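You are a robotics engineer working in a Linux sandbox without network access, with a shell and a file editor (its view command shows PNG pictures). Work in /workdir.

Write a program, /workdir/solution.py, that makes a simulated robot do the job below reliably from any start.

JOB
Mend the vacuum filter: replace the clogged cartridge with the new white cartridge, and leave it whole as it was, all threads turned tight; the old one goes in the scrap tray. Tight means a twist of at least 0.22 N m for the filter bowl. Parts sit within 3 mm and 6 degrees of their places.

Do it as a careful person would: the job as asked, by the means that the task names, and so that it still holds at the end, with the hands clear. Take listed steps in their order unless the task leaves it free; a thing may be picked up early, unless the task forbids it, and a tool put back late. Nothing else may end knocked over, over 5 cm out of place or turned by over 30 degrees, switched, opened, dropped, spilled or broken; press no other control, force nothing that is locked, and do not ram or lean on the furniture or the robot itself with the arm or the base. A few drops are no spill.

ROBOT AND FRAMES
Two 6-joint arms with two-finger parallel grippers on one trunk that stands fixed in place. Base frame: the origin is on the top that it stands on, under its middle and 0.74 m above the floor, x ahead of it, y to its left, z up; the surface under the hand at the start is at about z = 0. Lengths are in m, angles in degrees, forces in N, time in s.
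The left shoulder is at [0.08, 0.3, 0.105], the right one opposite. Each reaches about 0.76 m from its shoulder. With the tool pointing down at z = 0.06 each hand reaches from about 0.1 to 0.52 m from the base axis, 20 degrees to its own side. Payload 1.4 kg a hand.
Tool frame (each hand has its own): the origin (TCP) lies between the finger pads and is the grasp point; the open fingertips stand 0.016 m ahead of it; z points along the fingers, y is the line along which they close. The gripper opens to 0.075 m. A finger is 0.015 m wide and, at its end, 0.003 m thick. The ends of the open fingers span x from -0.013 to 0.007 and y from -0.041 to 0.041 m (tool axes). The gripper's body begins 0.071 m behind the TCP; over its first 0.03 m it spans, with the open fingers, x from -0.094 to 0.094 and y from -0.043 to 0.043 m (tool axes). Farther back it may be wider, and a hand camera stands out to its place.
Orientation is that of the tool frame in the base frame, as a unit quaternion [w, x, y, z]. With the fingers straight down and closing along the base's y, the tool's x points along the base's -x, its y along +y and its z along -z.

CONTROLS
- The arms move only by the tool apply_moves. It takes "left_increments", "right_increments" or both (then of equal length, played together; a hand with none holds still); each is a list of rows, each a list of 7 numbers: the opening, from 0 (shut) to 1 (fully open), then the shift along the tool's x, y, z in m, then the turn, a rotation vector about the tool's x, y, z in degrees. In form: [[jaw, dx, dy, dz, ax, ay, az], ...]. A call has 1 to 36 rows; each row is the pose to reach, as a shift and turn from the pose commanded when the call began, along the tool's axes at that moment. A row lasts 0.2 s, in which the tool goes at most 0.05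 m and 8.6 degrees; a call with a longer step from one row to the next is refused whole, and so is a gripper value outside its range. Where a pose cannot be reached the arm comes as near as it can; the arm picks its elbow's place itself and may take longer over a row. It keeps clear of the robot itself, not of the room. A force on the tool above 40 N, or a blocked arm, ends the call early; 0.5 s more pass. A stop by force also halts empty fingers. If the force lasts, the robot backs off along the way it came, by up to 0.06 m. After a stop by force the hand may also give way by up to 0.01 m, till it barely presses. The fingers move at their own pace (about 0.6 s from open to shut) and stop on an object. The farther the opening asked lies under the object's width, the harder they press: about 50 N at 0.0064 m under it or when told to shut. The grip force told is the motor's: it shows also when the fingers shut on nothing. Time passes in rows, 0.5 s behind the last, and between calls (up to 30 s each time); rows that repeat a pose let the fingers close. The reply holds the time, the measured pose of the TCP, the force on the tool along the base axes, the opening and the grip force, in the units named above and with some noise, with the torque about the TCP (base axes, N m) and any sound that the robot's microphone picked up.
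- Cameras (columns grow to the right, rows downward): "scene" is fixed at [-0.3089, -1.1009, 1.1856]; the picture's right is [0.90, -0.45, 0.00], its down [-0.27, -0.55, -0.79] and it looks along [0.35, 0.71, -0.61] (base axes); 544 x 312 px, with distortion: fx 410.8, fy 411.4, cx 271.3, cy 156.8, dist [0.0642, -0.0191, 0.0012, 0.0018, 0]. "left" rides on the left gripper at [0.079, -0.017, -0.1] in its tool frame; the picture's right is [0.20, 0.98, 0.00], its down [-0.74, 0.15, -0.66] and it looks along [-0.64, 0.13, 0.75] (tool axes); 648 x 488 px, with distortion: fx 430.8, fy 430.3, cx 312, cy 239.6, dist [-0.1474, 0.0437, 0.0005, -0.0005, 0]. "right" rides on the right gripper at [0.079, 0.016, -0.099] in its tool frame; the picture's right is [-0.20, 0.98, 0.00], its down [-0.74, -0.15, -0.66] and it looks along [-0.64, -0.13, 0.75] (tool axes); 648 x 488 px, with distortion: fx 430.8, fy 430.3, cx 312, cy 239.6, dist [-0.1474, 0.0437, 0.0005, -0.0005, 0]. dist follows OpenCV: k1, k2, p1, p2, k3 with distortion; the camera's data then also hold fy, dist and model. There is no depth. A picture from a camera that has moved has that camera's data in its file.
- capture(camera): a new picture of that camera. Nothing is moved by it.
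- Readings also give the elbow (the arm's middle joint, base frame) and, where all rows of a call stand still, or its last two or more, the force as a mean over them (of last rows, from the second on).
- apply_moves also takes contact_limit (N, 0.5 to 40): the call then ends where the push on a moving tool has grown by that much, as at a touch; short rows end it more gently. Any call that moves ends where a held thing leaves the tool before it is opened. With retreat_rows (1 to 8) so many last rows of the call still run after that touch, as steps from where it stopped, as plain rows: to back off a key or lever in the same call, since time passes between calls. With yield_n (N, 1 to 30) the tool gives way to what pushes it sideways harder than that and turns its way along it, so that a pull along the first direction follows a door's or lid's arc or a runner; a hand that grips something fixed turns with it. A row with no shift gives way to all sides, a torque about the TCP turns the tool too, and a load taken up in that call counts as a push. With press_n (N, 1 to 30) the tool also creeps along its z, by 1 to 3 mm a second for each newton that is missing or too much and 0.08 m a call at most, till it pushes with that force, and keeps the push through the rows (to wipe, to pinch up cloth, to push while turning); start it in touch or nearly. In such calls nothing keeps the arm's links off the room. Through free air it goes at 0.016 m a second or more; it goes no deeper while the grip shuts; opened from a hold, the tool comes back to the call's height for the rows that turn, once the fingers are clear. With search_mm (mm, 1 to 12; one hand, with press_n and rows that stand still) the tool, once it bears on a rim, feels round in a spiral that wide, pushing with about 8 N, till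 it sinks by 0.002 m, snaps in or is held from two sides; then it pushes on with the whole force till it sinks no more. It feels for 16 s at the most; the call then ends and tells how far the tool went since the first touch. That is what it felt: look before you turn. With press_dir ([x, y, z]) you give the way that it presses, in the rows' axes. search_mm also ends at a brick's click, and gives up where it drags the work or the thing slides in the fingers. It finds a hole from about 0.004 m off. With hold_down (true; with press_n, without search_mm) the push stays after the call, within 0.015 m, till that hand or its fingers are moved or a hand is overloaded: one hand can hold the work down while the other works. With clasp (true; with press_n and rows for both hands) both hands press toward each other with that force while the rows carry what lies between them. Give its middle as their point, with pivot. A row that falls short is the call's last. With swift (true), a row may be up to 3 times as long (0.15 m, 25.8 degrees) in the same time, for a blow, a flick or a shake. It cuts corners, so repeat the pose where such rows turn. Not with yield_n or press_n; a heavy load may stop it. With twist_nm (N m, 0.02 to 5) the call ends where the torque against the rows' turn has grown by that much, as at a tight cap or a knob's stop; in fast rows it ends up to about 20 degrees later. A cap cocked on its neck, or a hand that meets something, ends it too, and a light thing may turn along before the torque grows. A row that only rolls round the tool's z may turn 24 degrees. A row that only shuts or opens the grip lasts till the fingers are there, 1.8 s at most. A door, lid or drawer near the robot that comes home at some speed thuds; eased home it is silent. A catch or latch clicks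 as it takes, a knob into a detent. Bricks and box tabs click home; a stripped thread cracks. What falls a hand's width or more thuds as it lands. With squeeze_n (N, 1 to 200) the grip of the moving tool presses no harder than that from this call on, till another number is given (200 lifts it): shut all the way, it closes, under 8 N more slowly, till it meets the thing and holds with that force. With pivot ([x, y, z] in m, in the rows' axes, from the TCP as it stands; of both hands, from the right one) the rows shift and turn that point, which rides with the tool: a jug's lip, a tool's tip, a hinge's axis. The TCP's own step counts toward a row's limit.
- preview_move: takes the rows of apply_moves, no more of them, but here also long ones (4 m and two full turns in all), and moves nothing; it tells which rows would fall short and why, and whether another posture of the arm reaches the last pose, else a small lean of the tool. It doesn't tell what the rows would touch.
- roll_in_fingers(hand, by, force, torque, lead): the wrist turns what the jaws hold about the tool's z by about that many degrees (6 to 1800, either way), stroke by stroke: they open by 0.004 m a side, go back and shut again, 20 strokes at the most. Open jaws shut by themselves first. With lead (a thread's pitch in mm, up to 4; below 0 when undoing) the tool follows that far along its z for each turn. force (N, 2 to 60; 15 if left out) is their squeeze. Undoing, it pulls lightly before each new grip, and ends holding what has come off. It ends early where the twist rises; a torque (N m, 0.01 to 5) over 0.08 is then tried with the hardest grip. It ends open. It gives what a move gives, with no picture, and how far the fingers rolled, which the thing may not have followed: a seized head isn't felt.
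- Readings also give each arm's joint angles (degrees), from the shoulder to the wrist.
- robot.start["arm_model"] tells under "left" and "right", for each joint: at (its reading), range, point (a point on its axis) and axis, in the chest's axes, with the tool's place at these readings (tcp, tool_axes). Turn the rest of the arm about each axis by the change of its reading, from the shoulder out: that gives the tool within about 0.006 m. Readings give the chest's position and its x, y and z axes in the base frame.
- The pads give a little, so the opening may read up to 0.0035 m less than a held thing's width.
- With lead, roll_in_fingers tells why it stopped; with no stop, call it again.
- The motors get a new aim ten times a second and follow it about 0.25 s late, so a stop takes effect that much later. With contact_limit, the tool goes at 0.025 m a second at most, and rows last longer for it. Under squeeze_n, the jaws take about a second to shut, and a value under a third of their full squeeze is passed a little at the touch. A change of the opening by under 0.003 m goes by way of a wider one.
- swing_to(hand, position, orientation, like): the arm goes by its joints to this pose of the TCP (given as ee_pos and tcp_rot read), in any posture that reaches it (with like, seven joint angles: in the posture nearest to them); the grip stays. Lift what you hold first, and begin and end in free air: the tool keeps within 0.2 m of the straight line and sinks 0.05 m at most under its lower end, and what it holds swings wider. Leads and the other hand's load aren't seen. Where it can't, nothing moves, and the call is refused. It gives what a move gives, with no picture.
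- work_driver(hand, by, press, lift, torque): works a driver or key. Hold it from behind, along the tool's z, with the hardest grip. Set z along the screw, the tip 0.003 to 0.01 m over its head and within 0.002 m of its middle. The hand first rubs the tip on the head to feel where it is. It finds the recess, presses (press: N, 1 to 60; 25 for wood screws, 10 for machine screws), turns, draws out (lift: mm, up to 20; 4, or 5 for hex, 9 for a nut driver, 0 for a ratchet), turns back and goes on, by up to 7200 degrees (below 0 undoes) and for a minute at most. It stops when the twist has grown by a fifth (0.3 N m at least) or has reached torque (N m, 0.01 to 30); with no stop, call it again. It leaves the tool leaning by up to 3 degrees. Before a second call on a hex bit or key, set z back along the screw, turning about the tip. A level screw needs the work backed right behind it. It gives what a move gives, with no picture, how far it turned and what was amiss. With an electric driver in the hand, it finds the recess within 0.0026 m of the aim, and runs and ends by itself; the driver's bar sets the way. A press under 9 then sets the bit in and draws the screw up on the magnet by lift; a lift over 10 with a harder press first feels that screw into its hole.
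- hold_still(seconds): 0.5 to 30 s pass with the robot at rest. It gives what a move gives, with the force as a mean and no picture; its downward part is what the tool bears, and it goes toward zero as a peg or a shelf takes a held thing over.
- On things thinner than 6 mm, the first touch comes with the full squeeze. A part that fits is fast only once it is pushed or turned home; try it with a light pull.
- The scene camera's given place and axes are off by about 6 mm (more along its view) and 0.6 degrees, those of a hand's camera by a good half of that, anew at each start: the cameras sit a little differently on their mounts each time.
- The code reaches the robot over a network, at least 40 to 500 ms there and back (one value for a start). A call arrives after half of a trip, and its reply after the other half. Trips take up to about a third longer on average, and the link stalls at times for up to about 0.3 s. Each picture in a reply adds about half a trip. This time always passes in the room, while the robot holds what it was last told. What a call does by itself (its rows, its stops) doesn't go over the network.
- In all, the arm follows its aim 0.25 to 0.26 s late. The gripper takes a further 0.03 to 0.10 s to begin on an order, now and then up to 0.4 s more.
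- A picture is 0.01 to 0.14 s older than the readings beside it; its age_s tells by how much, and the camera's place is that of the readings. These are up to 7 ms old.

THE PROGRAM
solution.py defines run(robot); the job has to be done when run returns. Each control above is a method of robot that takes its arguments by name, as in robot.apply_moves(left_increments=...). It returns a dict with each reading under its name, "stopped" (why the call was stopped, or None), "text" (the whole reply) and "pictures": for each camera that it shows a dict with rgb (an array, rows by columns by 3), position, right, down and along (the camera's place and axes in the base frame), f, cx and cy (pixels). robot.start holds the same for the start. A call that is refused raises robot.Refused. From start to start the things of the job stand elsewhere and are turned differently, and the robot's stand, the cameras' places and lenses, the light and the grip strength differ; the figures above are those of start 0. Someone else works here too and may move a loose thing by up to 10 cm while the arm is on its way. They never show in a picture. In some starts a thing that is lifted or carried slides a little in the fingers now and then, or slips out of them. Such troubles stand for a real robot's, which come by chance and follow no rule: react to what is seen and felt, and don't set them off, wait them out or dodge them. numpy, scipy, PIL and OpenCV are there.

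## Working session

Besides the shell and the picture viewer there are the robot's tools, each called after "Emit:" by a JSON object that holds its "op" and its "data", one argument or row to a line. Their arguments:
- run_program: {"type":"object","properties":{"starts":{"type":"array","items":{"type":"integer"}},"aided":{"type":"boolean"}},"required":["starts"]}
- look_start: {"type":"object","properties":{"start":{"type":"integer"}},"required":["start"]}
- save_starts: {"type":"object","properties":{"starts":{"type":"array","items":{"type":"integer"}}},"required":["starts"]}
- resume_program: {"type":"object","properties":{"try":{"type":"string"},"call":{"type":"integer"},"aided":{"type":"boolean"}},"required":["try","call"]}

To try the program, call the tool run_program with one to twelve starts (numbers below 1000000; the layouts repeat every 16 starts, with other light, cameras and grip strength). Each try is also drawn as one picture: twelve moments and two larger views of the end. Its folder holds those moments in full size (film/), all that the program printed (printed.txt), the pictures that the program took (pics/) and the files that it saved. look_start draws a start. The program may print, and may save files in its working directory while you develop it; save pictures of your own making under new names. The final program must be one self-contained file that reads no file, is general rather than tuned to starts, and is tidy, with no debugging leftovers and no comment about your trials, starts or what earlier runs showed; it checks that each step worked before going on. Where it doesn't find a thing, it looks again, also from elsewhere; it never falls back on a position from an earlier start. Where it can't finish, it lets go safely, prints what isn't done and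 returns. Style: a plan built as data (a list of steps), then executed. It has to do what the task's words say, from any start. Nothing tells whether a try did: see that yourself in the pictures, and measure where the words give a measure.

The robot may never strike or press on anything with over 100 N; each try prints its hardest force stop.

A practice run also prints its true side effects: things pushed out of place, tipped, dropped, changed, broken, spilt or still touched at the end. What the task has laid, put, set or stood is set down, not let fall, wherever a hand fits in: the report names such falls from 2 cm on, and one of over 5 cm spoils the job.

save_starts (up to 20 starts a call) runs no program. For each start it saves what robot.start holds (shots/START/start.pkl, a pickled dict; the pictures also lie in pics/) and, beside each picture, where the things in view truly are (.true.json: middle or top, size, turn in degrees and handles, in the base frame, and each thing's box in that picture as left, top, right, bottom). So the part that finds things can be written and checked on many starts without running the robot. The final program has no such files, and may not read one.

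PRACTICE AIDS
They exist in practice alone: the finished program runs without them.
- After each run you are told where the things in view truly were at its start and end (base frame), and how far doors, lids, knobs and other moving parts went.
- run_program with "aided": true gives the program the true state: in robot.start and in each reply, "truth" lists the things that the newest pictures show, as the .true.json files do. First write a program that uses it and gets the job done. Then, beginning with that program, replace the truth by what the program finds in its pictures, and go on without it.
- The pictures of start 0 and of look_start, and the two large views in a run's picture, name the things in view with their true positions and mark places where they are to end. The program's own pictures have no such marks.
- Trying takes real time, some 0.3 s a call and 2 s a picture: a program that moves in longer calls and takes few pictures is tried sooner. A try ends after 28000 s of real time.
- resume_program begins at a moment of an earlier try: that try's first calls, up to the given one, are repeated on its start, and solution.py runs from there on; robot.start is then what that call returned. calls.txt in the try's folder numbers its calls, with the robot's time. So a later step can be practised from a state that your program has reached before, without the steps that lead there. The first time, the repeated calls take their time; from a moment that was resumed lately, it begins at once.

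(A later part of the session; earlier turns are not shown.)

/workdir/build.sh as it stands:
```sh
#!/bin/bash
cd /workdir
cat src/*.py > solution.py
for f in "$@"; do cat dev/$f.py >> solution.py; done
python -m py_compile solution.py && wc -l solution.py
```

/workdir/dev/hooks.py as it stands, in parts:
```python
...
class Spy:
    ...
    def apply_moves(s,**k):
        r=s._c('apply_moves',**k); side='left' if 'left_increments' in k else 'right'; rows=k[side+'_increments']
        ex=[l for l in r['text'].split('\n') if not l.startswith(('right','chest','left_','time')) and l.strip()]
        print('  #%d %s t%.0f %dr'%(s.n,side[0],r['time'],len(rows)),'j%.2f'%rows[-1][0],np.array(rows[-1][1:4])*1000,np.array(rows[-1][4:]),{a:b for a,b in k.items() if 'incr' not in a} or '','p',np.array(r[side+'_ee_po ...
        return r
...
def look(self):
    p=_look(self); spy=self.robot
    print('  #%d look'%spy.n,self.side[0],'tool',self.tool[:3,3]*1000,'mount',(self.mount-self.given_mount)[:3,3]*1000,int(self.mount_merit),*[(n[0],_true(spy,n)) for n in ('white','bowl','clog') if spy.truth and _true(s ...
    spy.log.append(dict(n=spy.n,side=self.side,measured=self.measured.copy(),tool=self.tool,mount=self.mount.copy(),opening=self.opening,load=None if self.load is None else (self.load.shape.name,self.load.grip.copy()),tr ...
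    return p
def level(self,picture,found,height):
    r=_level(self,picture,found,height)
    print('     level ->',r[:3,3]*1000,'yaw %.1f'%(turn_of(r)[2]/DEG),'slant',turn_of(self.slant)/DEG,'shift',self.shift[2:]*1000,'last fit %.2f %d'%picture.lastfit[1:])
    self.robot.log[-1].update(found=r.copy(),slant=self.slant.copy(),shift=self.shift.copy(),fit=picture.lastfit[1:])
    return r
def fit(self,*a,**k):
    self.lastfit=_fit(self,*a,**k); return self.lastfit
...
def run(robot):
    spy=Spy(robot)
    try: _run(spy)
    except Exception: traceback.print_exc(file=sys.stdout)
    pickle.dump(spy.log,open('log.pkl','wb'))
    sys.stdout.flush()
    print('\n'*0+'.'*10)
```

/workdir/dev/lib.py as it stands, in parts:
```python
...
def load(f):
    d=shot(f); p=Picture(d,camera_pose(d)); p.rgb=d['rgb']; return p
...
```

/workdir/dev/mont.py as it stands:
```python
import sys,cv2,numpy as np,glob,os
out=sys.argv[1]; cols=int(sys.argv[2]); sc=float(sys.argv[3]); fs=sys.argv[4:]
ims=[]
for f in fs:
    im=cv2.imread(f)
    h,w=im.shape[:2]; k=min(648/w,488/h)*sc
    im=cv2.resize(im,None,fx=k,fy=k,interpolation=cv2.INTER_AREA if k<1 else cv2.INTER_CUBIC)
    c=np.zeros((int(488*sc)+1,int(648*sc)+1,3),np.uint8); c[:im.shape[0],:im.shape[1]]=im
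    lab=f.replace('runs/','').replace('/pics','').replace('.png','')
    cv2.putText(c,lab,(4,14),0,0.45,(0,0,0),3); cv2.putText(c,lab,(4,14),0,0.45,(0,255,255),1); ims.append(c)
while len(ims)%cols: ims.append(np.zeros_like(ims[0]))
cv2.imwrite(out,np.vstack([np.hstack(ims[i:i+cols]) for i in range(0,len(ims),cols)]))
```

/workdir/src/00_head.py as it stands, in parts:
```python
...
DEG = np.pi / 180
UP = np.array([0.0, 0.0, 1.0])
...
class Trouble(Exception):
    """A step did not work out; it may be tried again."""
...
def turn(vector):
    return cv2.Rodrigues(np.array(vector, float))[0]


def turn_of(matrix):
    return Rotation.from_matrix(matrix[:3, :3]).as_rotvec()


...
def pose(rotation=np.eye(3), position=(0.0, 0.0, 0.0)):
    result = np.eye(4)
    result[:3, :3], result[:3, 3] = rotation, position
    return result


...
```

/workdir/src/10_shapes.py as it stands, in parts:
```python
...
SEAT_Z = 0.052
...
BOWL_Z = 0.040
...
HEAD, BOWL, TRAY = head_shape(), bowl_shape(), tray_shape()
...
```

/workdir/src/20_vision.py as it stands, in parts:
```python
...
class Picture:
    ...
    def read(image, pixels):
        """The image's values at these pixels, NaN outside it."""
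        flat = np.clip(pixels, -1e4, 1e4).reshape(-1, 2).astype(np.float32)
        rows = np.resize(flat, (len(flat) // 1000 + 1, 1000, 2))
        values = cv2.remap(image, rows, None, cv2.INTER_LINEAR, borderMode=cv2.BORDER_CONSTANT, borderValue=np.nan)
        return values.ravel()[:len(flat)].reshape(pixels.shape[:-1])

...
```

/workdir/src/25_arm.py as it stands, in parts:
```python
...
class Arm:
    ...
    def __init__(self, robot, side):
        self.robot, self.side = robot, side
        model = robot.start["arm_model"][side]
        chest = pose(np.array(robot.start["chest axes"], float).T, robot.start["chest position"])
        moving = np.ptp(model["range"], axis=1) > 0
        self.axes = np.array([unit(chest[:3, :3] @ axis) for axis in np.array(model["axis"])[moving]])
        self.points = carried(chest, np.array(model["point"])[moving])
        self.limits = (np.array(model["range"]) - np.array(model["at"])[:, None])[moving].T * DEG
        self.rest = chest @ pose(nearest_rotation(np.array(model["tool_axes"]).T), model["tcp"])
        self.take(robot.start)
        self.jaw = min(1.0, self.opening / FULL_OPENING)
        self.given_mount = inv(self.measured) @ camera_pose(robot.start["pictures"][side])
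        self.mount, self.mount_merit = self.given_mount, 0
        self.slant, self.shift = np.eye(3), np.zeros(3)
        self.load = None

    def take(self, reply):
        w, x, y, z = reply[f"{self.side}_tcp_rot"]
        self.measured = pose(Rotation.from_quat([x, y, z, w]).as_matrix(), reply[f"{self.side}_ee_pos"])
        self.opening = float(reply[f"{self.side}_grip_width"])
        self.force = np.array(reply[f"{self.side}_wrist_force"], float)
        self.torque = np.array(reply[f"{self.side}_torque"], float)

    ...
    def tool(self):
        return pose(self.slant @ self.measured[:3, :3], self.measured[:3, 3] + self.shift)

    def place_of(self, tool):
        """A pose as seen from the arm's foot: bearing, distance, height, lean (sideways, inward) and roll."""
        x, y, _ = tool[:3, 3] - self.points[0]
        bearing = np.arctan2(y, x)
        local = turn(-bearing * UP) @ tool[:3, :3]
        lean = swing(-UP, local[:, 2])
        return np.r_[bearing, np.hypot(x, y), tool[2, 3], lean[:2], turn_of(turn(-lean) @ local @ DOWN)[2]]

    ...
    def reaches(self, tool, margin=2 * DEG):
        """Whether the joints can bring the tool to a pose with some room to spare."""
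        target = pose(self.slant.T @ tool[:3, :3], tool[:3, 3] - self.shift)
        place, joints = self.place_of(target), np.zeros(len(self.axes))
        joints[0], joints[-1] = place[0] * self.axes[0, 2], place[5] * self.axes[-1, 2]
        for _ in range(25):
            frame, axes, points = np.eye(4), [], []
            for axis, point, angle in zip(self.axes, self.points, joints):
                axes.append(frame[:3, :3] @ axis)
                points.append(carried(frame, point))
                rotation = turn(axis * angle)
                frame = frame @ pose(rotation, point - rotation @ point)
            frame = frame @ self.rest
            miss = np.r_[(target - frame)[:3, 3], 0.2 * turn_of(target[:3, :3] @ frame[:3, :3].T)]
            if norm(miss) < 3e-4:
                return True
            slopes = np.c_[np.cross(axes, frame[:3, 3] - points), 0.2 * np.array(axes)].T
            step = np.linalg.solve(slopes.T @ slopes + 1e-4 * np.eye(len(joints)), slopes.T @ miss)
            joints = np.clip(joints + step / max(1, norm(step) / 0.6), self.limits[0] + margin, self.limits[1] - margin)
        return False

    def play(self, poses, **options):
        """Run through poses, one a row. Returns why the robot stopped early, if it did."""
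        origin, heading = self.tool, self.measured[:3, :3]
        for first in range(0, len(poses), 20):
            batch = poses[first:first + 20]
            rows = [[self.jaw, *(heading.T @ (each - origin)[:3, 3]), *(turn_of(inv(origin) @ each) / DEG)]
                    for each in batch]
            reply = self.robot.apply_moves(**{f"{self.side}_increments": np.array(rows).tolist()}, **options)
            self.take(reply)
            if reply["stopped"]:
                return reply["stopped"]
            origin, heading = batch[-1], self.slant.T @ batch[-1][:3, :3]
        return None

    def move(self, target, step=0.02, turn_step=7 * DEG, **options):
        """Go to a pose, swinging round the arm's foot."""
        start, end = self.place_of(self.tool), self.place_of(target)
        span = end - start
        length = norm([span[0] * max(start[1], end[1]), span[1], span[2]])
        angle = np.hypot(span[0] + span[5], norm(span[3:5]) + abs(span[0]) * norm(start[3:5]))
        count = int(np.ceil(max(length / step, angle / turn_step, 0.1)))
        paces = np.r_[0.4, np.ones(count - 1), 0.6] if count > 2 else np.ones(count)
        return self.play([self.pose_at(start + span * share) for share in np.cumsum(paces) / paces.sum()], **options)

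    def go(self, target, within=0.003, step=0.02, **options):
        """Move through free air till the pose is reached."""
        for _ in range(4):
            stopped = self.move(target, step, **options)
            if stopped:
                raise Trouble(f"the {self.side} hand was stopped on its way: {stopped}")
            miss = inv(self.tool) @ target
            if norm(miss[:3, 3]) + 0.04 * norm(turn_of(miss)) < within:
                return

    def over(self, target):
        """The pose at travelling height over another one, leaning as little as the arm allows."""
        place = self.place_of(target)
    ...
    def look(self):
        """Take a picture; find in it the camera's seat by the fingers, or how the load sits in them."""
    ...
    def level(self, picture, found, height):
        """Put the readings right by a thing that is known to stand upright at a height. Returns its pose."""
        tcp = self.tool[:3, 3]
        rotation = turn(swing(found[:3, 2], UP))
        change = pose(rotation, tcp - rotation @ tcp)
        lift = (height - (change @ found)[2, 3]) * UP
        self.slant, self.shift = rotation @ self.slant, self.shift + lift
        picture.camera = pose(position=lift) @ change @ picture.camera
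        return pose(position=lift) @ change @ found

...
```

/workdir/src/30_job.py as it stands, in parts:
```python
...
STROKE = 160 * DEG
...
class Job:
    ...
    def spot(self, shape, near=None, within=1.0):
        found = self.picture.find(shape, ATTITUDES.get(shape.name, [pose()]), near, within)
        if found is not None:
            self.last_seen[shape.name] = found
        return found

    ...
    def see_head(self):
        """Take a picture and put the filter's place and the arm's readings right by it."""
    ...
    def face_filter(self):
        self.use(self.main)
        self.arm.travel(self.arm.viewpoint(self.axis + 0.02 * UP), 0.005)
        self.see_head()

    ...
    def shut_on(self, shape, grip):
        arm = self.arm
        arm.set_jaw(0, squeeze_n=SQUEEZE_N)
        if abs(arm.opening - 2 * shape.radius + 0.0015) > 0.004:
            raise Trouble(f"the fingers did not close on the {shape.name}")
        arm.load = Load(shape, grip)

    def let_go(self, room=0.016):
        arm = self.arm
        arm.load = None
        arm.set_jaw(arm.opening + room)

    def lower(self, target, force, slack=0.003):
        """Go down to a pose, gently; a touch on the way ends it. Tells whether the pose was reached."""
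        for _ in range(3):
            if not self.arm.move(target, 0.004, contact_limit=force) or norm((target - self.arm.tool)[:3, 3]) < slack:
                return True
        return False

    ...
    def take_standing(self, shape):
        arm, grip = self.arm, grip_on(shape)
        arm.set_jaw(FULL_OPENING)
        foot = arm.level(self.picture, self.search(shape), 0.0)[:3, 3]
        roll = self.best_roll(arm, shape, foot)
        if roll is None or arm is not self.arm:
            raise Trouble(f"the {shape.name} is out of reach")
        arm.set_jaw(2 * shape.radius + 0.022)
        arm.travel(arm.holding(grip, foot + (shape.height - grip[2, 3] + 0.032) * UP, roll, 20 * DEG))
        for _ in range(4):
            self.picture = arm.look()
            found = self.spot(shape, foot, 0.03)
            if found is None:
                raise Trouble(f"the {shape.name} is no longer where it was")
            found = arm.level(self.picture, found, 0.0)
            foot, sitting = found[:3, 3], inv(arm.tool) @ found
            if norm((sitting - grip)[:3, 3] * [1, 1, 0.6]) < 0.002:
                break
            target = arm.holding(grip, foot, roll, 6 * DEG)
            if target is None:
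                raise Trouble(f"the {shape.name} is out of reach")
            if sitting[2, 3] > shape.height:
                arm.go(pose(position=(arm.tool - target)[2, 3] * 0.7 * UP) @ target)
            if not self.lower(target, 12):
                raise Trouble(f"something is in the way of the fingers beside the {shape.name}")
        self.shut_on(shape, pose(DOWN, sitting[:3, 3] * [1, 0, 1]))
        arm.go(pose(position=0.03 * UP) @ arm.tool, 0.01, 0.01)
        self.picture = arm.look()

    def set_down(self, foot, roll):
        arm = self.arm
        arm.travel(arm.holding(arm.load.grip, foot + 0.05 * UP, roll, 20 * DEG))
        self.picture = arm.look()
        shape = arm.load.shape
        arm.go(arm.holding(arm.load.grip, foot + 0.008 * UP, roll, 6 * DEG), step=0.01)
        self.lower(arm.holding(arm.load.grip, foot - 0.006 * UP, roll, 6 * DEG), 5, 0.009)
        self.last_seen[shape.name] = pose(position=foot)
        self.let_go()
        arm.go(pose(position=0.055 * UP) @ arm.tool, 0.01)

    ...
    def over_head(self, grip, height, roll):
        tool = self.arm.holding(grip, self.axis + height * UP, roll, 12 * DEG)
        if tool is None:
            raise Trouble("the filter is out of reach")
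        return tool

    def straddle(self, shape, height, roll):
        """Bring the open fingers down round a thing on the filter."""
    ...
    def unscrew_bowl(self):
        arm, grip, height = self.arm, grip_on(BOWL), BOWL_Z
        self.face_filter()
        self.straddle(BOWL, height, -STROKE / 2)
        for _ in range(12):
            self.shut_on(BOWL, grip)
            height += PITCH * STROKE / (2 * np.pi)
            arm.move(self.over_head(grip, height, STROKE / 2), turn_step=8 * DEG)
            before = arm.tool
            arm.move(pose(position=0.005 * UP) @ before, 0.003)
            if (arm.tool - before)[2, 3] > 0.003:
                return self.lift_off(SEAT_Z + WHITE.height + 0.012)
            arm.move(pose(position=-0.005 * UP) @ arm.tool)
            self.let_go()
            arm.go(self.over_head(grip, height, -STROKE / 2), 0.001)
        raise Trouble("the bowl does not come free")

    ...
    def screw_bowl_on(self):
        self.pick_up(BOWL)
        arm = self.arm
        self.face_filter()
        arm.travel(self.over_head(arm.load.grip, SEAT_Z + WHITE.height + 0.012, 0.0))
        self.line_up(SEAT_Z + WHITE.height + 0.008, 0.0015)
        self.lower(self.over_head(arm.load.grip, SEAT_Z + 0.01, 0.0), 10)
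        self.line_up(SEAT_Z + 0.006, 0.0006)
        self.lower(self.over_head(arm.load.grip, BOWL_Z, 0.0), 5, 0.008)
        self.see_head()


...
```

```bash
cd /workdir; sed -i "s/if not l.startswith(('right','chest','left_','time')) and l.strip()/if not l.startswith(('right','chest','left','time')) and l.strip()/" dev/hooks.py; sed 's/left joints allow.*//' runs/008_start0/printed.txt | sed "s/ q4.*q6 [-0-9]*//; s/mount \[[^]]*\] [0-9]*//" | grep -v "r j" | cut -c1-170 | head -100
```

```text
find the filter
  #3 look l tool [247.8 183.6 156.2]  ('w', ([200, 12, 24], -123.0, 0)) ('b', ([320, 100, 74], -90.0, 0)) ('c', ([320, 100, 76], -90.0, 0))
     found white  [192.1  28.8  -5.1] [ 2.   2.3 -0. ]
     found scrap  [262.2 256.8   3.2] [2.4 2.4 3. ]
     found filter [313.8 114.3  -5.2] [ 2.2  2.4 -2.2]
  #5 look l tool [283.6 136.2 155.6]  ('w', ([200, 12, 24], -123.0, 0)) ('b', ([320, 100, 74], -90.0, 0)) ('c', ([320, 100, 76], -90.0, 0))
     level -> [323.7 109.8   0. ] yaw -2.1 slant [-2.2 -2.4  0. ] shift [-0.5] last fit 0.82 241
unscrew the bowl
  #7 look l tool [281.7 139.9 153.3]  ('w', ([200, 12, 24], -123.0, 0)) ('b', ([320, 100, 74], -90.0, 0)) ('c', ([320, 100, 76], -90.0, 0))
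     level -> [324.6 110.3   0. ] yaw -1.9 slant [-2.4 -2.4  0. ] shift [-0.3] last fit 0.79 226
  #11 look l tool [325.2 111.4 133. ]  ('w', ([200, 12, 24], -123.0, 0)) ('b', ([320, 100, 74], -90.0, 0)) ('c', ([320, 100, 76], -90.0, 0))
     level -> [324.  110.9   0. ] yaw -1.9 slant [-2.3 -2.3  0. ] shift [-2.2] last fit 0.85 263
  #13 look l tool [323.5 110.7  76.9]  ('w', ([200, 12, 24], -123.0, 0)) ('b', ([320, 100, 74], -90.0, 0)) ('c', ([320, 100, 76], -90.0, 0))
     level -> [323.7 110.2  -0. ] yaw -1.9 slant [-2.4 -2.4  0. ] shift [-1.6] last fit 0.71 238
park
     load bowl [-0.6  0.4 38.6] [-0.   0.4  0. ] fit 0.92 296 foot [178.1 117.5 116.8]
  #78 look l tool [177.5 117.8 155.4]  ('w', ([200, 12, 24], -123.0, 0)) ('b', ([167, 104, 152], -158.0, 1)) ('c', ([320, 100, 76], -90.0, 0))
     load bowl [-0.6  0.4 38.6] [-0.   0.5 -0. ] fit 0.94 303 foot [149.7 -49.5  51.5]
  #81 look l tool [149.1 -48.3  90.1]  ('w', ([200, 12, 24], -123.0, 0)) ('b', ([135, -62, 85], -176.0, 2)) ('c', ([320, 100, 76], -90.0, 0))
scrap
  #90 look l tool [281.5 142.2 155.9]  ('w', ([200, 12, 24], -123.0, 0)) ('b', ([135, -64, 34], -176.0, 0)) ('c', ([320, 100, 76], -90.0, 0))
     level -> [324.8 110.1   0. ] yaw -1.7 slant [-2.5 -2.5  0. ] shift [0.2] last fit 0.90 240
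  #94 look l tool [324.4 111.3 125.5]  ('w', ([200, 12, 24], -123.0, 0)) ('b', ([135, -64, 34], -176.0, 0)) ('c', ([320, 100, 76], -90.0, 0))
     level -> [324.8 110.7  -0. ] yaw -1.8 slant [-2.3 -2.3  0. ] shift [-1.8] last fit 0.90 275
  #96 look l tool [324.5 109.9  82. ]  ('w', ([200, 12, 24], -123.0, 0)) ('b', ([135, -64, 34], -176.0, 0)) ('c', ([320, 100, 76], -90.0, 0))
     level -> [324.4 110.4   0. ] yaw -1.8 slant [-2.3 -2.4  0. ] shift [-1.3] last fit 0.88 295
     load clogg [-1.4  0.2 30.5] [-0.  -0.3  0. ] fit 0.53 91 foot [229.9 264.8 125.4]
  #104 look l tool [228.3 265.1 155.8]  ('w', ([200, 12, 24], -123.0, 0)) ('b', ([135, -64, 34], -176.0, 0)) ('c', ([227, 258, 152], -66.0, 1))
     found scrap  [261.2 245.5  -1.2] [-0.3  1.2  3.2]
     load clogg [-1.4  0.2 30.5] [-0.  -0.2 -0. ] fit 0.53 92 foot [262.5 245.4  54.9]
  #107 look l tool [261.  245.5  85.4]  ('w', ([200, 12, 24], -123.0, 0)) ('b', ([135, -64, 34], -176.0, 0)) ('c', ([260, 239, 82], -69.0, 1))
white
  #114 look l tool [170.2  77.5 155. ]  ('w', ([200, 12, 24], -123.0, 0)) ('b', ([135, -64, 34], -176.0, 0)) ('c', ([260, 240, 28], -69.0, 0))
     found white  [215.8  25.7  -3.2] [ 0.7 -1.4 -0. ]
  #117 look l tool [192.   70.4 154.4]  ('w', ([200, 12, 24], -123.0, 0)) ('b', ([135, -64, 34], -176.0, 0)) ('c', ([260, 240, 28], -69.0, 0))
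     found white  [214.4  26.3  -3.5] [ 0.7 -1.2  0. ]
     level -> [211.   24.3   0. ] yaw 0.0 slant [-3.  -1.1  0. ] shift [2.1] last fit 0.38 24
  #121 look l tool [210.7  25.2  80. ]  ('w', ([200, 12, 24], -123.0, 0)) ('b', ([135, -64, 34], -176.0, 0)) ('c', ([260, 240, 28], -69.0, 0))
     found white  [210.2  25.4   2.7] [ 0.1 -0.2 -0. ]
     level -> [209.9  25.2   0. ] yaw -0.0 slant [-3.1 -0.9  0. ] shift [-0.5] last fit 0.05 7
  #124 look l tool [211.1  25.4  29. ]  ('w', ([200, 12, 24], -123.0, 0)) ('b', ([135, -64, 34], -176.0, 0)) ('c', ([260, 240, 28], -69.0, 0))
     found white  [211.3  25.4   1.4] [-0.4 -0.1 -0. ]
     level -> [211.2  25.6   0. ] yaw -0.0 slant [-2.7 -0.9  0. ] shift [-1.9] last fit 0.09 16
     load white [-0.3  0.1 26.2] [-0.  -0.3 -0. ] fit 0.69 120 foot [211.5  26.4  29.8]
  #127 look l tool [211.3  26.4  56. ]  ('w', ([200, 12, 54], -123.0, 0)) ('b', ([135, -64, 34], -176.0, 0)) ('c', ([260, 240, 28], -69.0, 0))
     load white [-0.2  0.2 26.2] [-0.1 -0.3 -0. ] fit 0.66 117 foot [285.7 140.3 129.5]
  #130 look l tool [283.2 142.  155.5]  ('w', ([277, 131, 157], -98.0, 7)) ('b', ([135, -64, 34], -176.0, 0)) ('c', ([260, 240, 28], -69.0, 0))
     level -> [323.6 110.    0. ] yaw -1.6 slant [-2.5 -1.9  0. ] shift [0.5] last fit 0.93 224
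     load white [-0.4  0.3 26.3] [-0.2 -0.3 -0. ] fit 0.59 103 foot [324.4 111.3  93.9]
  #133 look l tool [324.1 111.3 120.2]  ('w', ([318, 100, 117], -98.0, 0)) ('b', ([135, -64, 34], -176.0, 0)) ('c', ([260, 240, 28], -69.0, 0))
     level -> [324.8 111.3   0. ] yaw -1.6 slant [-2.3 -2.3  0. ] shift [-1.6] last fit 0.99 268
     load white [-0.5  0.3 26.2] [-0.3 -0.5 -0. ] fit 0.52 92 foot [325.3 111.6  77.9]
  #137 look l tool [325.  111.7 104.1]  ('w', ([320, 101, 103], -98.0, 1)) ('b', ([135, -64, 34], -176.0, 0)) ('c', ([260, 240, 28], -69.0, 0))
     level -> [324.6 111.1   0. ] yaw -1.6 slant [-2.2 -2.4  0. ] shift [-1.9] last fit 0.98 280
     load white [-0.3  0.4 26.1] [-0.3 -0.3 -0. ] fit 0.51 90 foot [324.1 111.5  77.8]
  #139 look l tool [323.9 111.4 103.9]  ('w', ([319, 101, 103], -98.0, 1)) ('b', ([135, -64, 34], -176.0, 0)) ('c', ([260, 240, 28], -69.0, 0))
     level -> [324.2 110.7   0. ] yaw -1.8 slant [-2.2 -2.4  0. ] shift [-2.1] last fit 0.98 280
     load white [-0.3  0.3 26.2] [-0.3 -0.3 -0. ] fit 0.52 92 foot [324.9 111.2  78.3]
  #143 look l tool [324.6 111.2 104.5]  ('w', ([319, 101, 104], -98.0, 0)) ('b', ([135, -64, 34], -176.0, 0)) ('c', ([260, 240, 28], -69.0, 0))
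     level -> [324.4 110.9   0. ] yaw -1.7 slant [-2.2 -2.3  0. ] shift [-1.9] last fit 0.99 278
     load white [-0.   0.1 26. ] [-0.1 -0.1 -0. ] fit 0.64 112 foot [324.9 110.7  51.1]
  #145 look l tool [324.9 110.8  77.1]  ('w', ([320, 100, 76], -98.0, 0)) ('b', ([135, -64, 34], -176.0, 0)) ('c', ([260, 240, 28], -69.0, 0))
     level -> [324.3 110.7   0. ] yaw -1.7 slant [-2.3 -2.4  0. ] shift [-1.9] last fit 0.94 282
  #149 look l tool [284.3 140.9 155.5]  ('w', ([320, 100, 76], -98.0, 0)) ('b', ([135, -64, 34], -176.0, 0)) ('c', ([260, 240, 28], -69.0, 0))
     level -> [324.3 109.7   0. ] yaw -1.8 slant [-2.4 -2.4  0. ] shift [-0.3] last fit 0.90 244
bowl on
  #151 look l tool [138.1   1.3 154.6]  ('w', ([320, 100, 76], -98.0, 0)) ('b', ([135, -64, 34], -176.0, 0)) ('c', ([260, 240, 28], -69.0, 0))
     found bowl [155.8 -50.6  -2.9] [ 0.3 -2.3  0. ]
  #154 look l tool [143.    0.4 154.9]  ('w', ([320, 100, 76], -98.0, 0)) ('b', ([135, -64, 34], -176.0, 0)) ('c', ([260, 240, 28], -69.0, 0))
     found bowl [156.  -50.3  -2.9] [ 0.1 -2.3  0. ]
     level -> [149.6 -50.6   0. ] yaw 0.0 slant [-2.5 -0.1  0.1] shift [2.9] last fit 0.00 0
  #158 look l tool [151.8 -48.9 100.5]  ('w', ([320, 100, 76], -98.0, 0)) ('b', ([135, -64, 34], -176.0, 0)) ('c', ([260, 240, 28], -69.0, 0))
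     found bowl [150.4 -49.6   4. ] [ 0.5  0.2 -0. ]
     level -> [150.7 -50.4   0. ] yaw -0.0 slant [-3.  -0.3  0.1] shift [-1.1] last fit 0.00 0
  #161 look l tool [151.2 -49.4  33.9]  ('w', ([320, 100, 76], -98.0, 0)) ('b', ([135, -64, 34], -176.0, 0)) ('c', ([260, 240, 28], -69.0, 0))
Traceback (most recent call last):
  File "solution.py", line 892, in run
    try: _run(spy)
         ~~~~^^^^^
  File "solution.py", line 846, in run
    action(job)
    ~~~~~~^^^^^
  File "solution.py", line 827, in screw_bowl_on
    self.pick_up(BOWL)
    ~~~~~~~~~~~~^^^^^^
  File "solution.py", line 685, in pick_up
    self.take_standing(shape)
    ~~~~~~~~~~~~~~~~~~^^^^^^^
  File "solution.py", line 700, in take_standing
    raise Trouble(f"the {shape.name} is no longer where it was")
<run_path>.Trouble: the bowl is no longer where it was
..........
```

```bash
cd /workdir; ls runs/008_start0/pics | grep png | tr '\n' ' '; python dev/mont.py /tmp/m.png 4 0.7 $(ls runs/008_start0/pics/*_left.png | tail -12)
```

```text
000_left.png 000_right.png 000_scene.png 003_left.png 006_left.png 008_left.png 013_left.png 015_left.png 095_left.png 098_left.png 109_left.png 113_left.png 115_left.png 125_left.png 128_left.png 136_left.png 139_left.png 144_left.png 147_left.png 150_left.png 154_left.png 157_left.png 161_left.png 163_left.png 168_left.png 170_left.png 174_left.png 177_left.png 180_left.png 184_left.png 187_left.png 
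```

View /tmp/m.png

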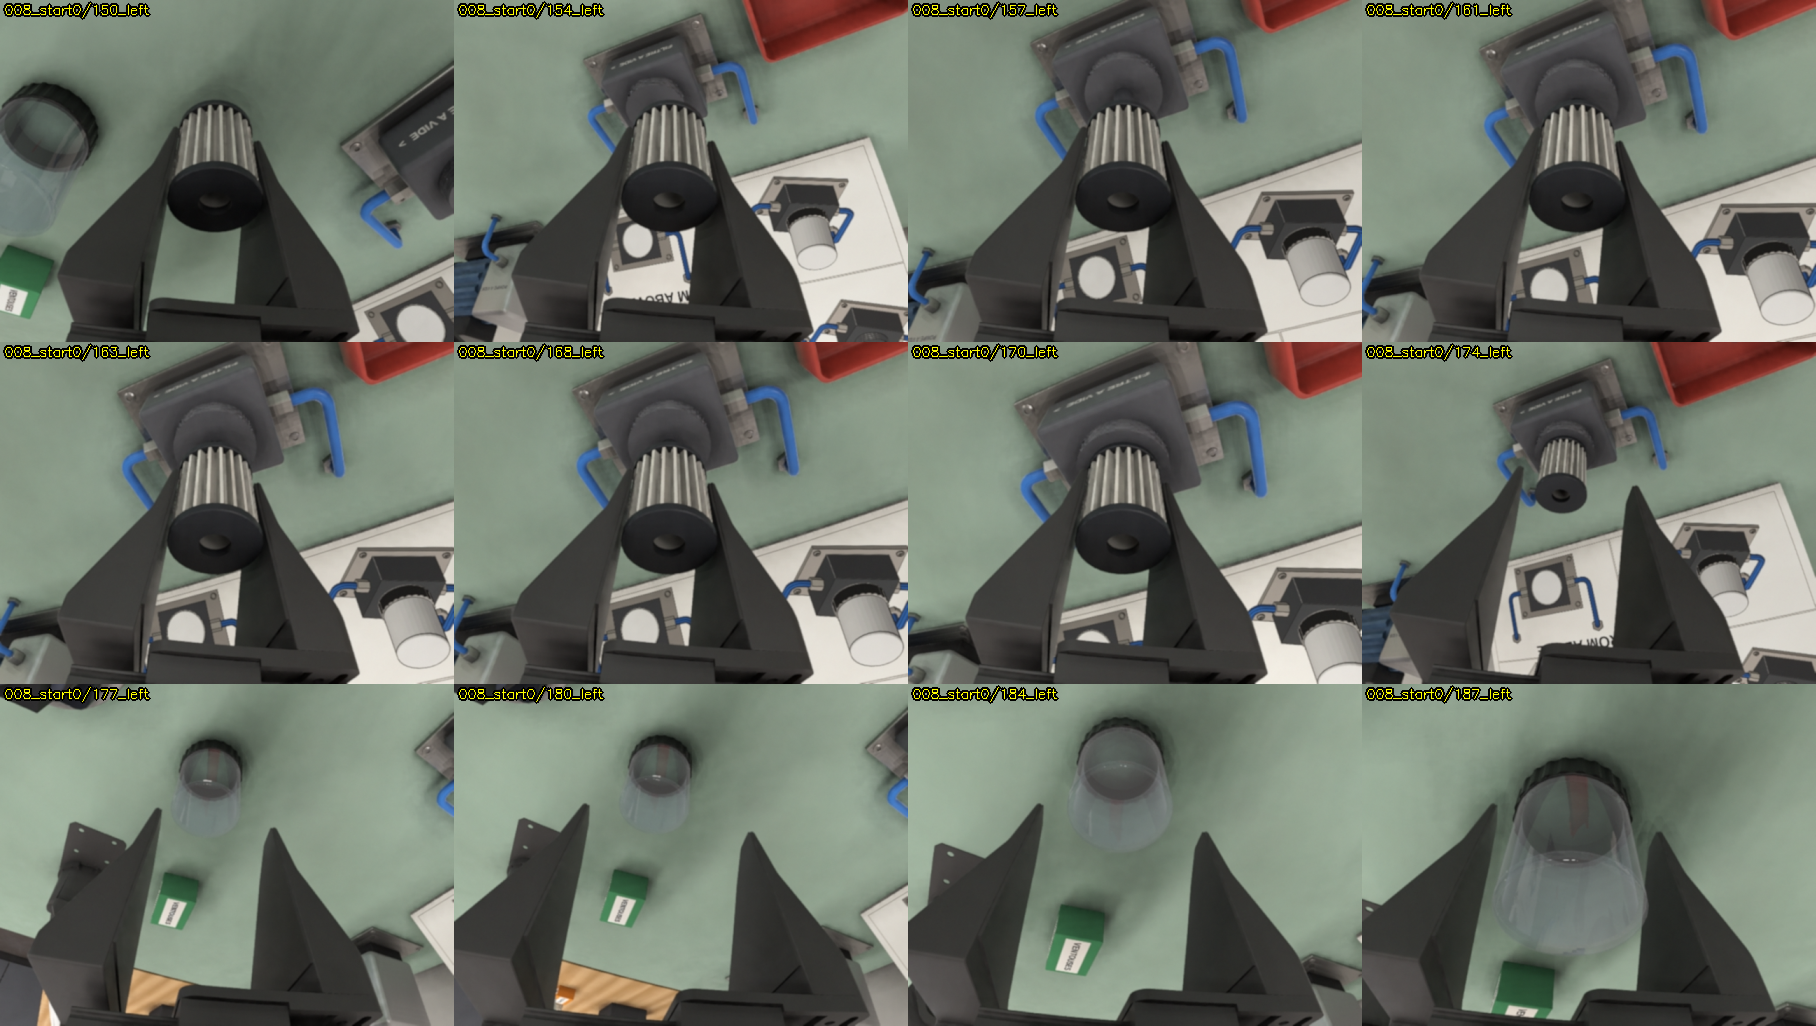

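```bash
cd /workdir; sed 's/left joints allow.*//' runs/008_start0/printed.txt | grep "r j" | awk '{n=substr($1,2)+0; if ((n>=12&&n<=34)||(n>=66&&n<=75)||(n>=82&&n<=85)||(n>=134&&n<=146)) print}' | cut -c1-210
```

```text
  #12 l t18 15r j0.99 [-2.2 -1.9 55. ] [ 0.3  0.2 -0.3] {'contact_limit': 12} p [323.4 110.1  79.5] F [0.1, -0.7, 1.6] Tz -0.04 w75.2 q4 73 q6 0 
  #14 l t22 13r j0.99 [-0.5 -0.2  1.5] [ 0.1  0.1 79.9]  p [323.6 109.9  76.4] F [2.8, -2.0, 0.2] Tz 0.03 w75.2 q4 70 q6 -72 
  #15 l t23 1r j0.99 [ 0.4 -0.1 -1.2] [-0.1 -0.1  0.7]  p [324.7 109.3  77.9] F [1.5, -1.4, -0.2] Tz -0.02 w75.2 q4 71 q6 -73 
  #16 l t24 1r j0.99 [ 0.4 -1.3  0.4] [-0.1  0.2 -0.3]  p [323.7 110.3  77.6] F [3.6, -3.8, 1.5] Tz -0.01 w75.2 q4 71 q6 -73 
  #17 l t25 1r j0.00 [0. 0. 0.] [ 0. -0. -0.] {'squeeze_n': 30} p [325.4 109.4  77.5] F [-1.1, 1.3, -0.1] Tz -0.08 w51.5 q4 70 q6 -73 
  #18 l t30 20r j0.00 [ 0.  -1.8 -0.8] [   0.2    0.3 -148.1]  p [322.1 109.6  77.8] F [7.4, -6.3, 0.6] Tz -0.11 w51.5 q4 71 q6 62 
  #19 l t31 2r j0.00 [ 0.1  0.1 -0.1] [ -0.    0.  -12.2]  p [322.2 109.5  77.1] F [1.3, -4.1, 0.1] Tz -0.13 w51.5 q4 70 q6 73 
  #20 l t32 2r j0.00 [ 0.   0.3 -5. ] [ 0. -0.  0.]  p [321.7 109.6  77.9] F [-7.7, 2.5, -15.7] Tz -0.05 w51.5 q4 71 q6 73 
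  #21 l t33 1r j0.00 [-0.  -0.3  5. ] [ 0. -0. -0.]  p [321.9 109.4  77. ] F [6.4, -5.7, 1.5] Tz -0.08 w51.5 q4 70 q6 73 
  #22 l t34 1r j0.90 [0. 0. 0.] [-0. -0. -0.]  p [321.4 111.3  78. ] F [2.2, -1.9, -0.1] Tz 0.01 w67.3 q4 71 q6 73 
  #23 l t39 20r j0.90 [-0.7 -2.  -0.5] [  0.1  -0.1 135.1]  p [323.8 110.1  79. ] F [2.6, -1.8, 0.4] Tz 0.04 w67.3 q4 72 q6 -49 
  #24 l t41 4r j0.90 [-0.2  0.4 -0.1] [-0.  -0.  25.1]  p [324.2 110.4  79.4] F [-0.7, 1.4, 0.5] Tz 0.07 w67.3 q4 71 q6 -72 
  #25 l t42 1r j0.90 [-0.4 -0.3  0.9] [-0.1 -0.   0.2]  p [324.  110.3  78.5] F [1.2, -1.3, -0.2] Tz 0.01 w67.3 q4 71 q6 -72 
  #26 l t44 1r j0.00 [0. 0. 0.] [ 0. -0.  0.] {'squeeze_n': 30} p [325.3 108.9  78.4] F [-1.8, 1.8, -0.2] Tz 0.04 w51.7 q4 70 q6 -73 
  #27 l t48 20r j0.00 [ 0.5 -1.9 -0.8] [   0.2    0.6 -148. ]  p [322.6 109.5  78.4] F [2.6, -4.2, 0.1] Tz -0.11 w51.2 q4 71 q6 61 
  #28 l t49 2r j0.00 [ 0.1  0.2 -0.1] [ -0.    0.  -12.2]  p [322.2 109.4  78.2] F [3.2, -5.7, -0.9] Tz -0.1 w51.2 q4 71 q6 73 
  #29 l t50 2r j0.00 [ 0.1  0.3 -5. ] [ 0. -0. -0.]  p [321.7 109.6  79.2] F [-8.0, 1.1, -17.2] Tz -0.03 w51.2 q4 72 q6 73 
  #30 l t52 1r j0.00 [-0.1 -0.3  5. ] [ 0.  0. -0.]  p [321.9 109.2  77.9] F [5.6, -4.7, 0.8] Tz -0.06 w51.2 q4 71 q6 73 
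  #31 l t53 1r j0.90 [0. 0. 0.] [ 0.  0. -0.]  p [322.2 110.2  78.2] F [3.9, -2.3, 0.1] Tz 0.0 w67.6 q4 71 q6 73 
  #32 l t57 20r j0.90 [-0.9 -0.8 -1. ] [ -0.3  -0.5 134.9]  p [323.4 111.3  79.9] F [1.9, -1.6, 1.4] Tz 0.06 w67.6 q4 72 q6 -49 
  #33 l t59 4r j0.90 [ 0.   0.2 -0.2] [-0.1  0.  25. ]  p [322.7 111.8  80.3] F [3.2, -2.9, 0.5] Tz 0.04 w67.6 q4 71 q6 -72 
  #34 l t60 1r j0.90 [-1.   1.6  0.8] [-0.  -0.3  0.3]  p [323.8 111.   79.5] F [-2.3, 1.2, -1.4] Tz 0.05 w67.6 q4 71 q6 -73 
  #66 l t124 2r j0.00 [ 0.   0.3 -5. ] [0. 0. 0.]  p [321.7 109.4  82.7] F [-9.2, 2.6, -18.4] Tz -0.04 w51.3 q4 72 q6 73 
  #67 l t125 1r j0.00 [-0.  -0.3  5. ] [ 0.  0. -0.]  p [322.  109.3  81.6] F [1.9, -3.6, -0.3] Tz -0.09 w51.3 q4 72 q6 73 
  #68 l t126 1r j0.90 [0. 0. 0.] [0. 0. 0.]  p [321.7 109.8  81.4] F [1.8, -1.9, -0.6] Tz 0.0 w67.3 q4 72 q6 73 
  #69 l t131 20r j0.90 [-1.5 -0.8 -1.3] [ -0.   -0.4 134.7]  p [324.4 111.6  84. ] F [1.6, -1.7, 1.5] Tz 0.05 w67.3 q4 73 q6 -49 
  #70 l t132 4r j0.90 [ 0.1  0.3 -0.2] [-0.1 -0.  25. ]  p [324.2 111.9  84. ] F [3.3, -0.4, 1.8] Tz 0.04 w67.3 q4 72 q6 -72 
  #71 l t133 1r j0.90 [-1.8  0.3  1. ] [0.2 0.  0.5]  p [323.  110.1  83.3] F [-0.4, -0.5, 1.8] Tz 0.02 w67.3 q4 72 q6 -72 
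  #72 l t135 1r j0.00 [0. 0. 0.] [-0.  0. -0.] {'squeeze_n': 30} p [325.5 108.9  83.3] F [-0.3, -0.8, 0.3] Tz -0.01 w51.6 q4 71 q6 -73 
  #73 l t140 20r j0.00 [ 0.4 -2.  -0.4] [   0.2    0.7 -147.9]  p [322.2 109.   84. ] F [-4.1, 1.9, -0.3] Tz -0.02 w51.3 q4 73 q6 62 
  #74 l t141 2r j0.00 [ 0.1  0.2 -0. ] [ -0.    0.  -12.2]  p [322.3 109.6  82.9] F [3.3, -1.6, 0.2] Tz -0.05 w51.3 q4 72 q6 73 
  #75 l t142 2r j0.00 [ 0.   0.3 -5. ] [ 0.  0. -0.]  p [321.9 110.   88.4] F [-1.2, 0.2, -2.7] Tz 0.03 w51.3 q4 74 q6 73 
  #82 l t158 6r j0.00 [-2.4  1.5 43.4] [-0.   0.6 -0.1]  p [149.4 -50.3  48.5] F [-0.9, 0.1, 0.7] Tz 0.0 w51.3 q4 70 q6 -0 
  #83 l t159 5r j0.00 [ 0.4  0.7 14.3] [ 0.  -0.   0.1] {'contact_limit': 5} p [149.  -50.2  43.3] F [-0.7, 4.1, -0.4] Tz 0.02 w51.3 q4 69 q6 -0 
  #84 l t161 4r j0.00 [0.5 0.9 9.1] [0.1 0.1 0.1] {'contact_limit': 5} p [148.7 -50.2  43.4] F [-2.2, 5.1, 0.4] Tz 0.0 w51.3 q4 69 q6 -0 
  #85 l t162 4r j0.00 [0.4 1.2 9.2] [ 0.  -0.   0.1] {'contact_limit': 5} p [149.1 -50.4  42.4] F [-1.8, 5.4, -1.0] Tz 0.04 w51.3 q4 69 q6 -1 
  #134 l t234 2r j0.00 [-1.2  0.  13.7] [ 0.4  0.1 -0.5]  p [323.7 110.7 105. ] F [3.6, -2.2, 1.5] Tz 0.03 w34.7 q4 79 q6 0 
  #135 l t235 1r j0.00 [-0.3  1.  -0.9] [0.1 0.1 0.1]  p [324.4 110.9 104.6] F [-2.6, 0.7, -0.9] Tz 0.0 w34.7 q4 79 q6 0 
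  #136 l t236 1r j0.00 [ 0.2  0.4 -1.3] [0.1 0.1 0.2]  p [324.4 111.  105.7] F [-3.0, 1.7, -1.1] Tz 0.07 w34.7 q4 80 q6 -0 
  #138 l t237 1r j0.00 [ 0.3 -1.  -0.4] [-0.1  0.  -0.4]  p [323.7 110.6 106.2] F [0.5, -0.3, -1.5] Tz -0.05 w34.7 q4 80 q6 0 
  #140 l t238 1r j0.00 [-0.5 -0.6 -0.4] [-0.  -0.1  0. ]  p [324.6 109.5 107.1] F [-3.8, 2.1, -1.1] Tz 0.01 w34.7 q4 80 q6 0 
  #141 l t239 1r j0.00 [1.  0.5 0.9] [0.1 0.  0.2]  p [322.9 110.5 105.7] F [3.3, -1.8, 0.7] Tz 0.0 w34.7 q4 79 q6 0 
  #142 l t240 1r j0.00 [-0.8  0.7 -0.6] [ 0.  -0.1  0.1]  p [324.3 110.6 106.7] F [-3.3, 2.2, -1.6] Tz 0.01 w34.7 q4 80 q6 0 
  #144 l t244 9r j0.00 [-1.7 -0.6 31.5] [-0.1  0.1  0.1] {'contact_limit': 8} p [324.9 110.   79.3] F [-0.3, 1.2, 1.2] Tz 0.0 w34.7 q4 73 q6 0 
  #146 l t245 1r j0.68 [0. 0. 0.] [-0. -0. -0.]  p [323.7 110.6  79.3] F [-2.6, 1.5, -0.7] Tz 0.03 w51.0 q4 74 q6 -0 
```

```bash
cd /workdir; python - <<'E'
s=open('src/25_arm.py').read()
s=s.replace("        self.slant, self.shift = np.eye(3), np.zeros(3)\n","        self.slant, self.lift, self.offset = np.zeros(3), 0.0, np.zeros(3)\n")
s=s.replace('''        return pose(self.slant @ self.measured[:3, :3], self.measured[:3, 3] + self.shift)
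''','''        rotation = turn(self.heading(self.measured) @ self.slant) @ self.measured[:3, :3]
        return pose(rotation, self.measured[:3, 3] + self.lift * UP + rotation @ self.offset)

    def as_read(self, tool):
        """What the readings will be when the tool is at a pose."""
        position = tool[:3, 3] - self.lift * UP - tool[:3, :3] @ self.offset
        return pose(turn(self.heading(pose(position=position)) @ -self.slant) @ tool[:3, :3], position)

    def heading(self, tool):
        x, y, _ = tool[:3, 3] - self.points[0]
        return turn(np.arctan2(y, x) * UP)
''')
s=s.replace("        target = pose(self.slant.T @ tool[:3, :3], tool[:3, 3] - self.shift)\n","        target = self.as_read(tool)\n")
a=s.index("        origin, heading = self.tool"); b=s.index("    def move(")
s=s[:a]+'''        origin, poses = self.measured, [self.as_read(each) for each in poses]
        while poses:
            rows = []
            while poses and len(rows) < 36 and norm(turn_of(inv(origin) @ poses[0])) < 170 * DEG:
                last = poses.pop(0)
                rows.append([self.jaw, *(inv(origin) @ last)[:3, 3], *(turn_of(inv(origin) @ last) / DEG)])
            reply = self.robot.apply_moves(**{f"{self.side}_increments": np.array(rows).tolist()}, **options)
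            self.take(reply)
            if reply["stopped"]:
                return reply["stopped"]
            origin = last
        return None

'''+s[b:]
s=s.replace('''        for _ in range(4):
            stopped = self.move(target, step, **options)
            if stopped:
                raise Trouble(f"the {self.side} hand was stopped on its way: {stopped}")
            miss = inv(self.tool) @ target
            if norm(miss[:3, 3]) + 0.04 * norm(turn_of(miss)) < within:
                return
''','''        for _ in range(4):
            miss = inv(self.tool) @ target
            distance = norm(miss[:3, 3]) + 0.04 * norm(turn_of(miss))
            if distance < within:
                return
            aim = target if distance > 0.003 else self.tool @ pose(turn(turn_of(miss)), 0.6 * miss[:3, 3])
            stopped = self.move(aim, step, **options)
            if stopped:
                raise Trouble(f"the {self.side} hand was stopped on its way: {stopped}")
''')
s=s.replace('''        self.slant, self.shift = rotation @ self.slant, self.shift + lift
''','''        self.slant = self.slant + self.heading(self.tool).T @ turn_of(rotation)
        self.lift += lift[2]
''')
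open('src/25_arm.py','w').write(s)

s=open('src/30_job.py').read()
s=s.replace('''            found = self.spot(shape, foot, 0.03)
            if found is None:
''','''            match = self.picture.fit(shape.parts, pose(position=foot), [0.004] * 3 + [1.5 * DEG] * 2 + [1e-4], 14)
            found = match.pose if match.share > 0.6 else self.spot(shape, foot, 0.03)
            if found is None:
''')
s=s.replace("foot - 0.006 * UP, roll, 6 * DEG), 5, 0.009)","foot - 0.005 * UP, roll, 6 * DEG), 9, 0.007)")
s=s.replace("self.lower(self.over_head(arm.load.grip, BOWL_Z, 0.0), 5, 0.008)\n        self.see_head()","self.experiment()")
s=s.replace('''        self.straddle(BOWL, height, -STROKE / 2)
''','''        self.straddle(BOWL, height, 0)
        for roll in (40, 80, -40, -80):
            arm.go(self.over_head(grip, height, roll * DEG), 0.002)
            self.see_head()
''')
s=s.replace('''

PLAN =''','''
    def experiment(self):
        arm = self.arm
        arm.go(self.over_head(arm.load.grip, SEAT_Z + 0.006, STROKE / 2), 0.002)
        self.see_head()
        arm.go(self.over_head(arm.load.grip, SEAT_Z + 0.004, STROKE / 2), 0.001)
        self.lower(self.over_head(arm.load.grip, BOWL_Z, STROKE / 2), 8, 0.008)
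        self.see_head()
        grip = arm.load.grip
        for k in range(12):
            height = (arm.tool @ grip)[2, 3]
            stopped = arm.move(self.over_head(grip, height, -STROKE / 2), turn_step=5 * DEG, press_n=4, twist_nm=0.3)
            arm.look()
            if stopped:
                break
            self.let_go()
            arm.go(self.over_head(grip, height, STROKE / 2), 0.001)
            self.shut_on(BOWL, grip)
        if arm.place_of(arm.tool)[5] > -40 * DEG and EXTRA:
            for k in range(14):
                arm.play([arm.tool @ pose(turn(UP * 4 * DEG))] * 3)
                arm.look()
        self.let_go()
        self.face_filter()


EXTRA = True
PLAN =''')
open('src/30_job.py','w').write(s)
s=open('dev/hooks.py').read()
s=s.replace("'slant',turn_of(self.slant)/DEG,'shift',self.shift[2:]*1000,'last fit %.2f %d'%picture.lastfit[1:])","'slant',self.slant[:2]/DEG,'lift %.1f roll %.0f'%(self.lift*1000,self.place_of(self.tool)[5]/DEG),'last fit %.2f %d'%picture.lastfit[1:])")
s=s.replace("shift=self.shift.copy()","lift=self.lift")
s=s.replace("'mount',(self.mount-self.given_mount)[:3,3]*1000,int(self.mount_merit),","")
s=s.replace("    print('\\n'*0+'.'*10)","    print('.'*1600)")
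open('dev/hooks.py','w').write(s)
E
./build.sh hooks
```

```text
938 solution.py
```

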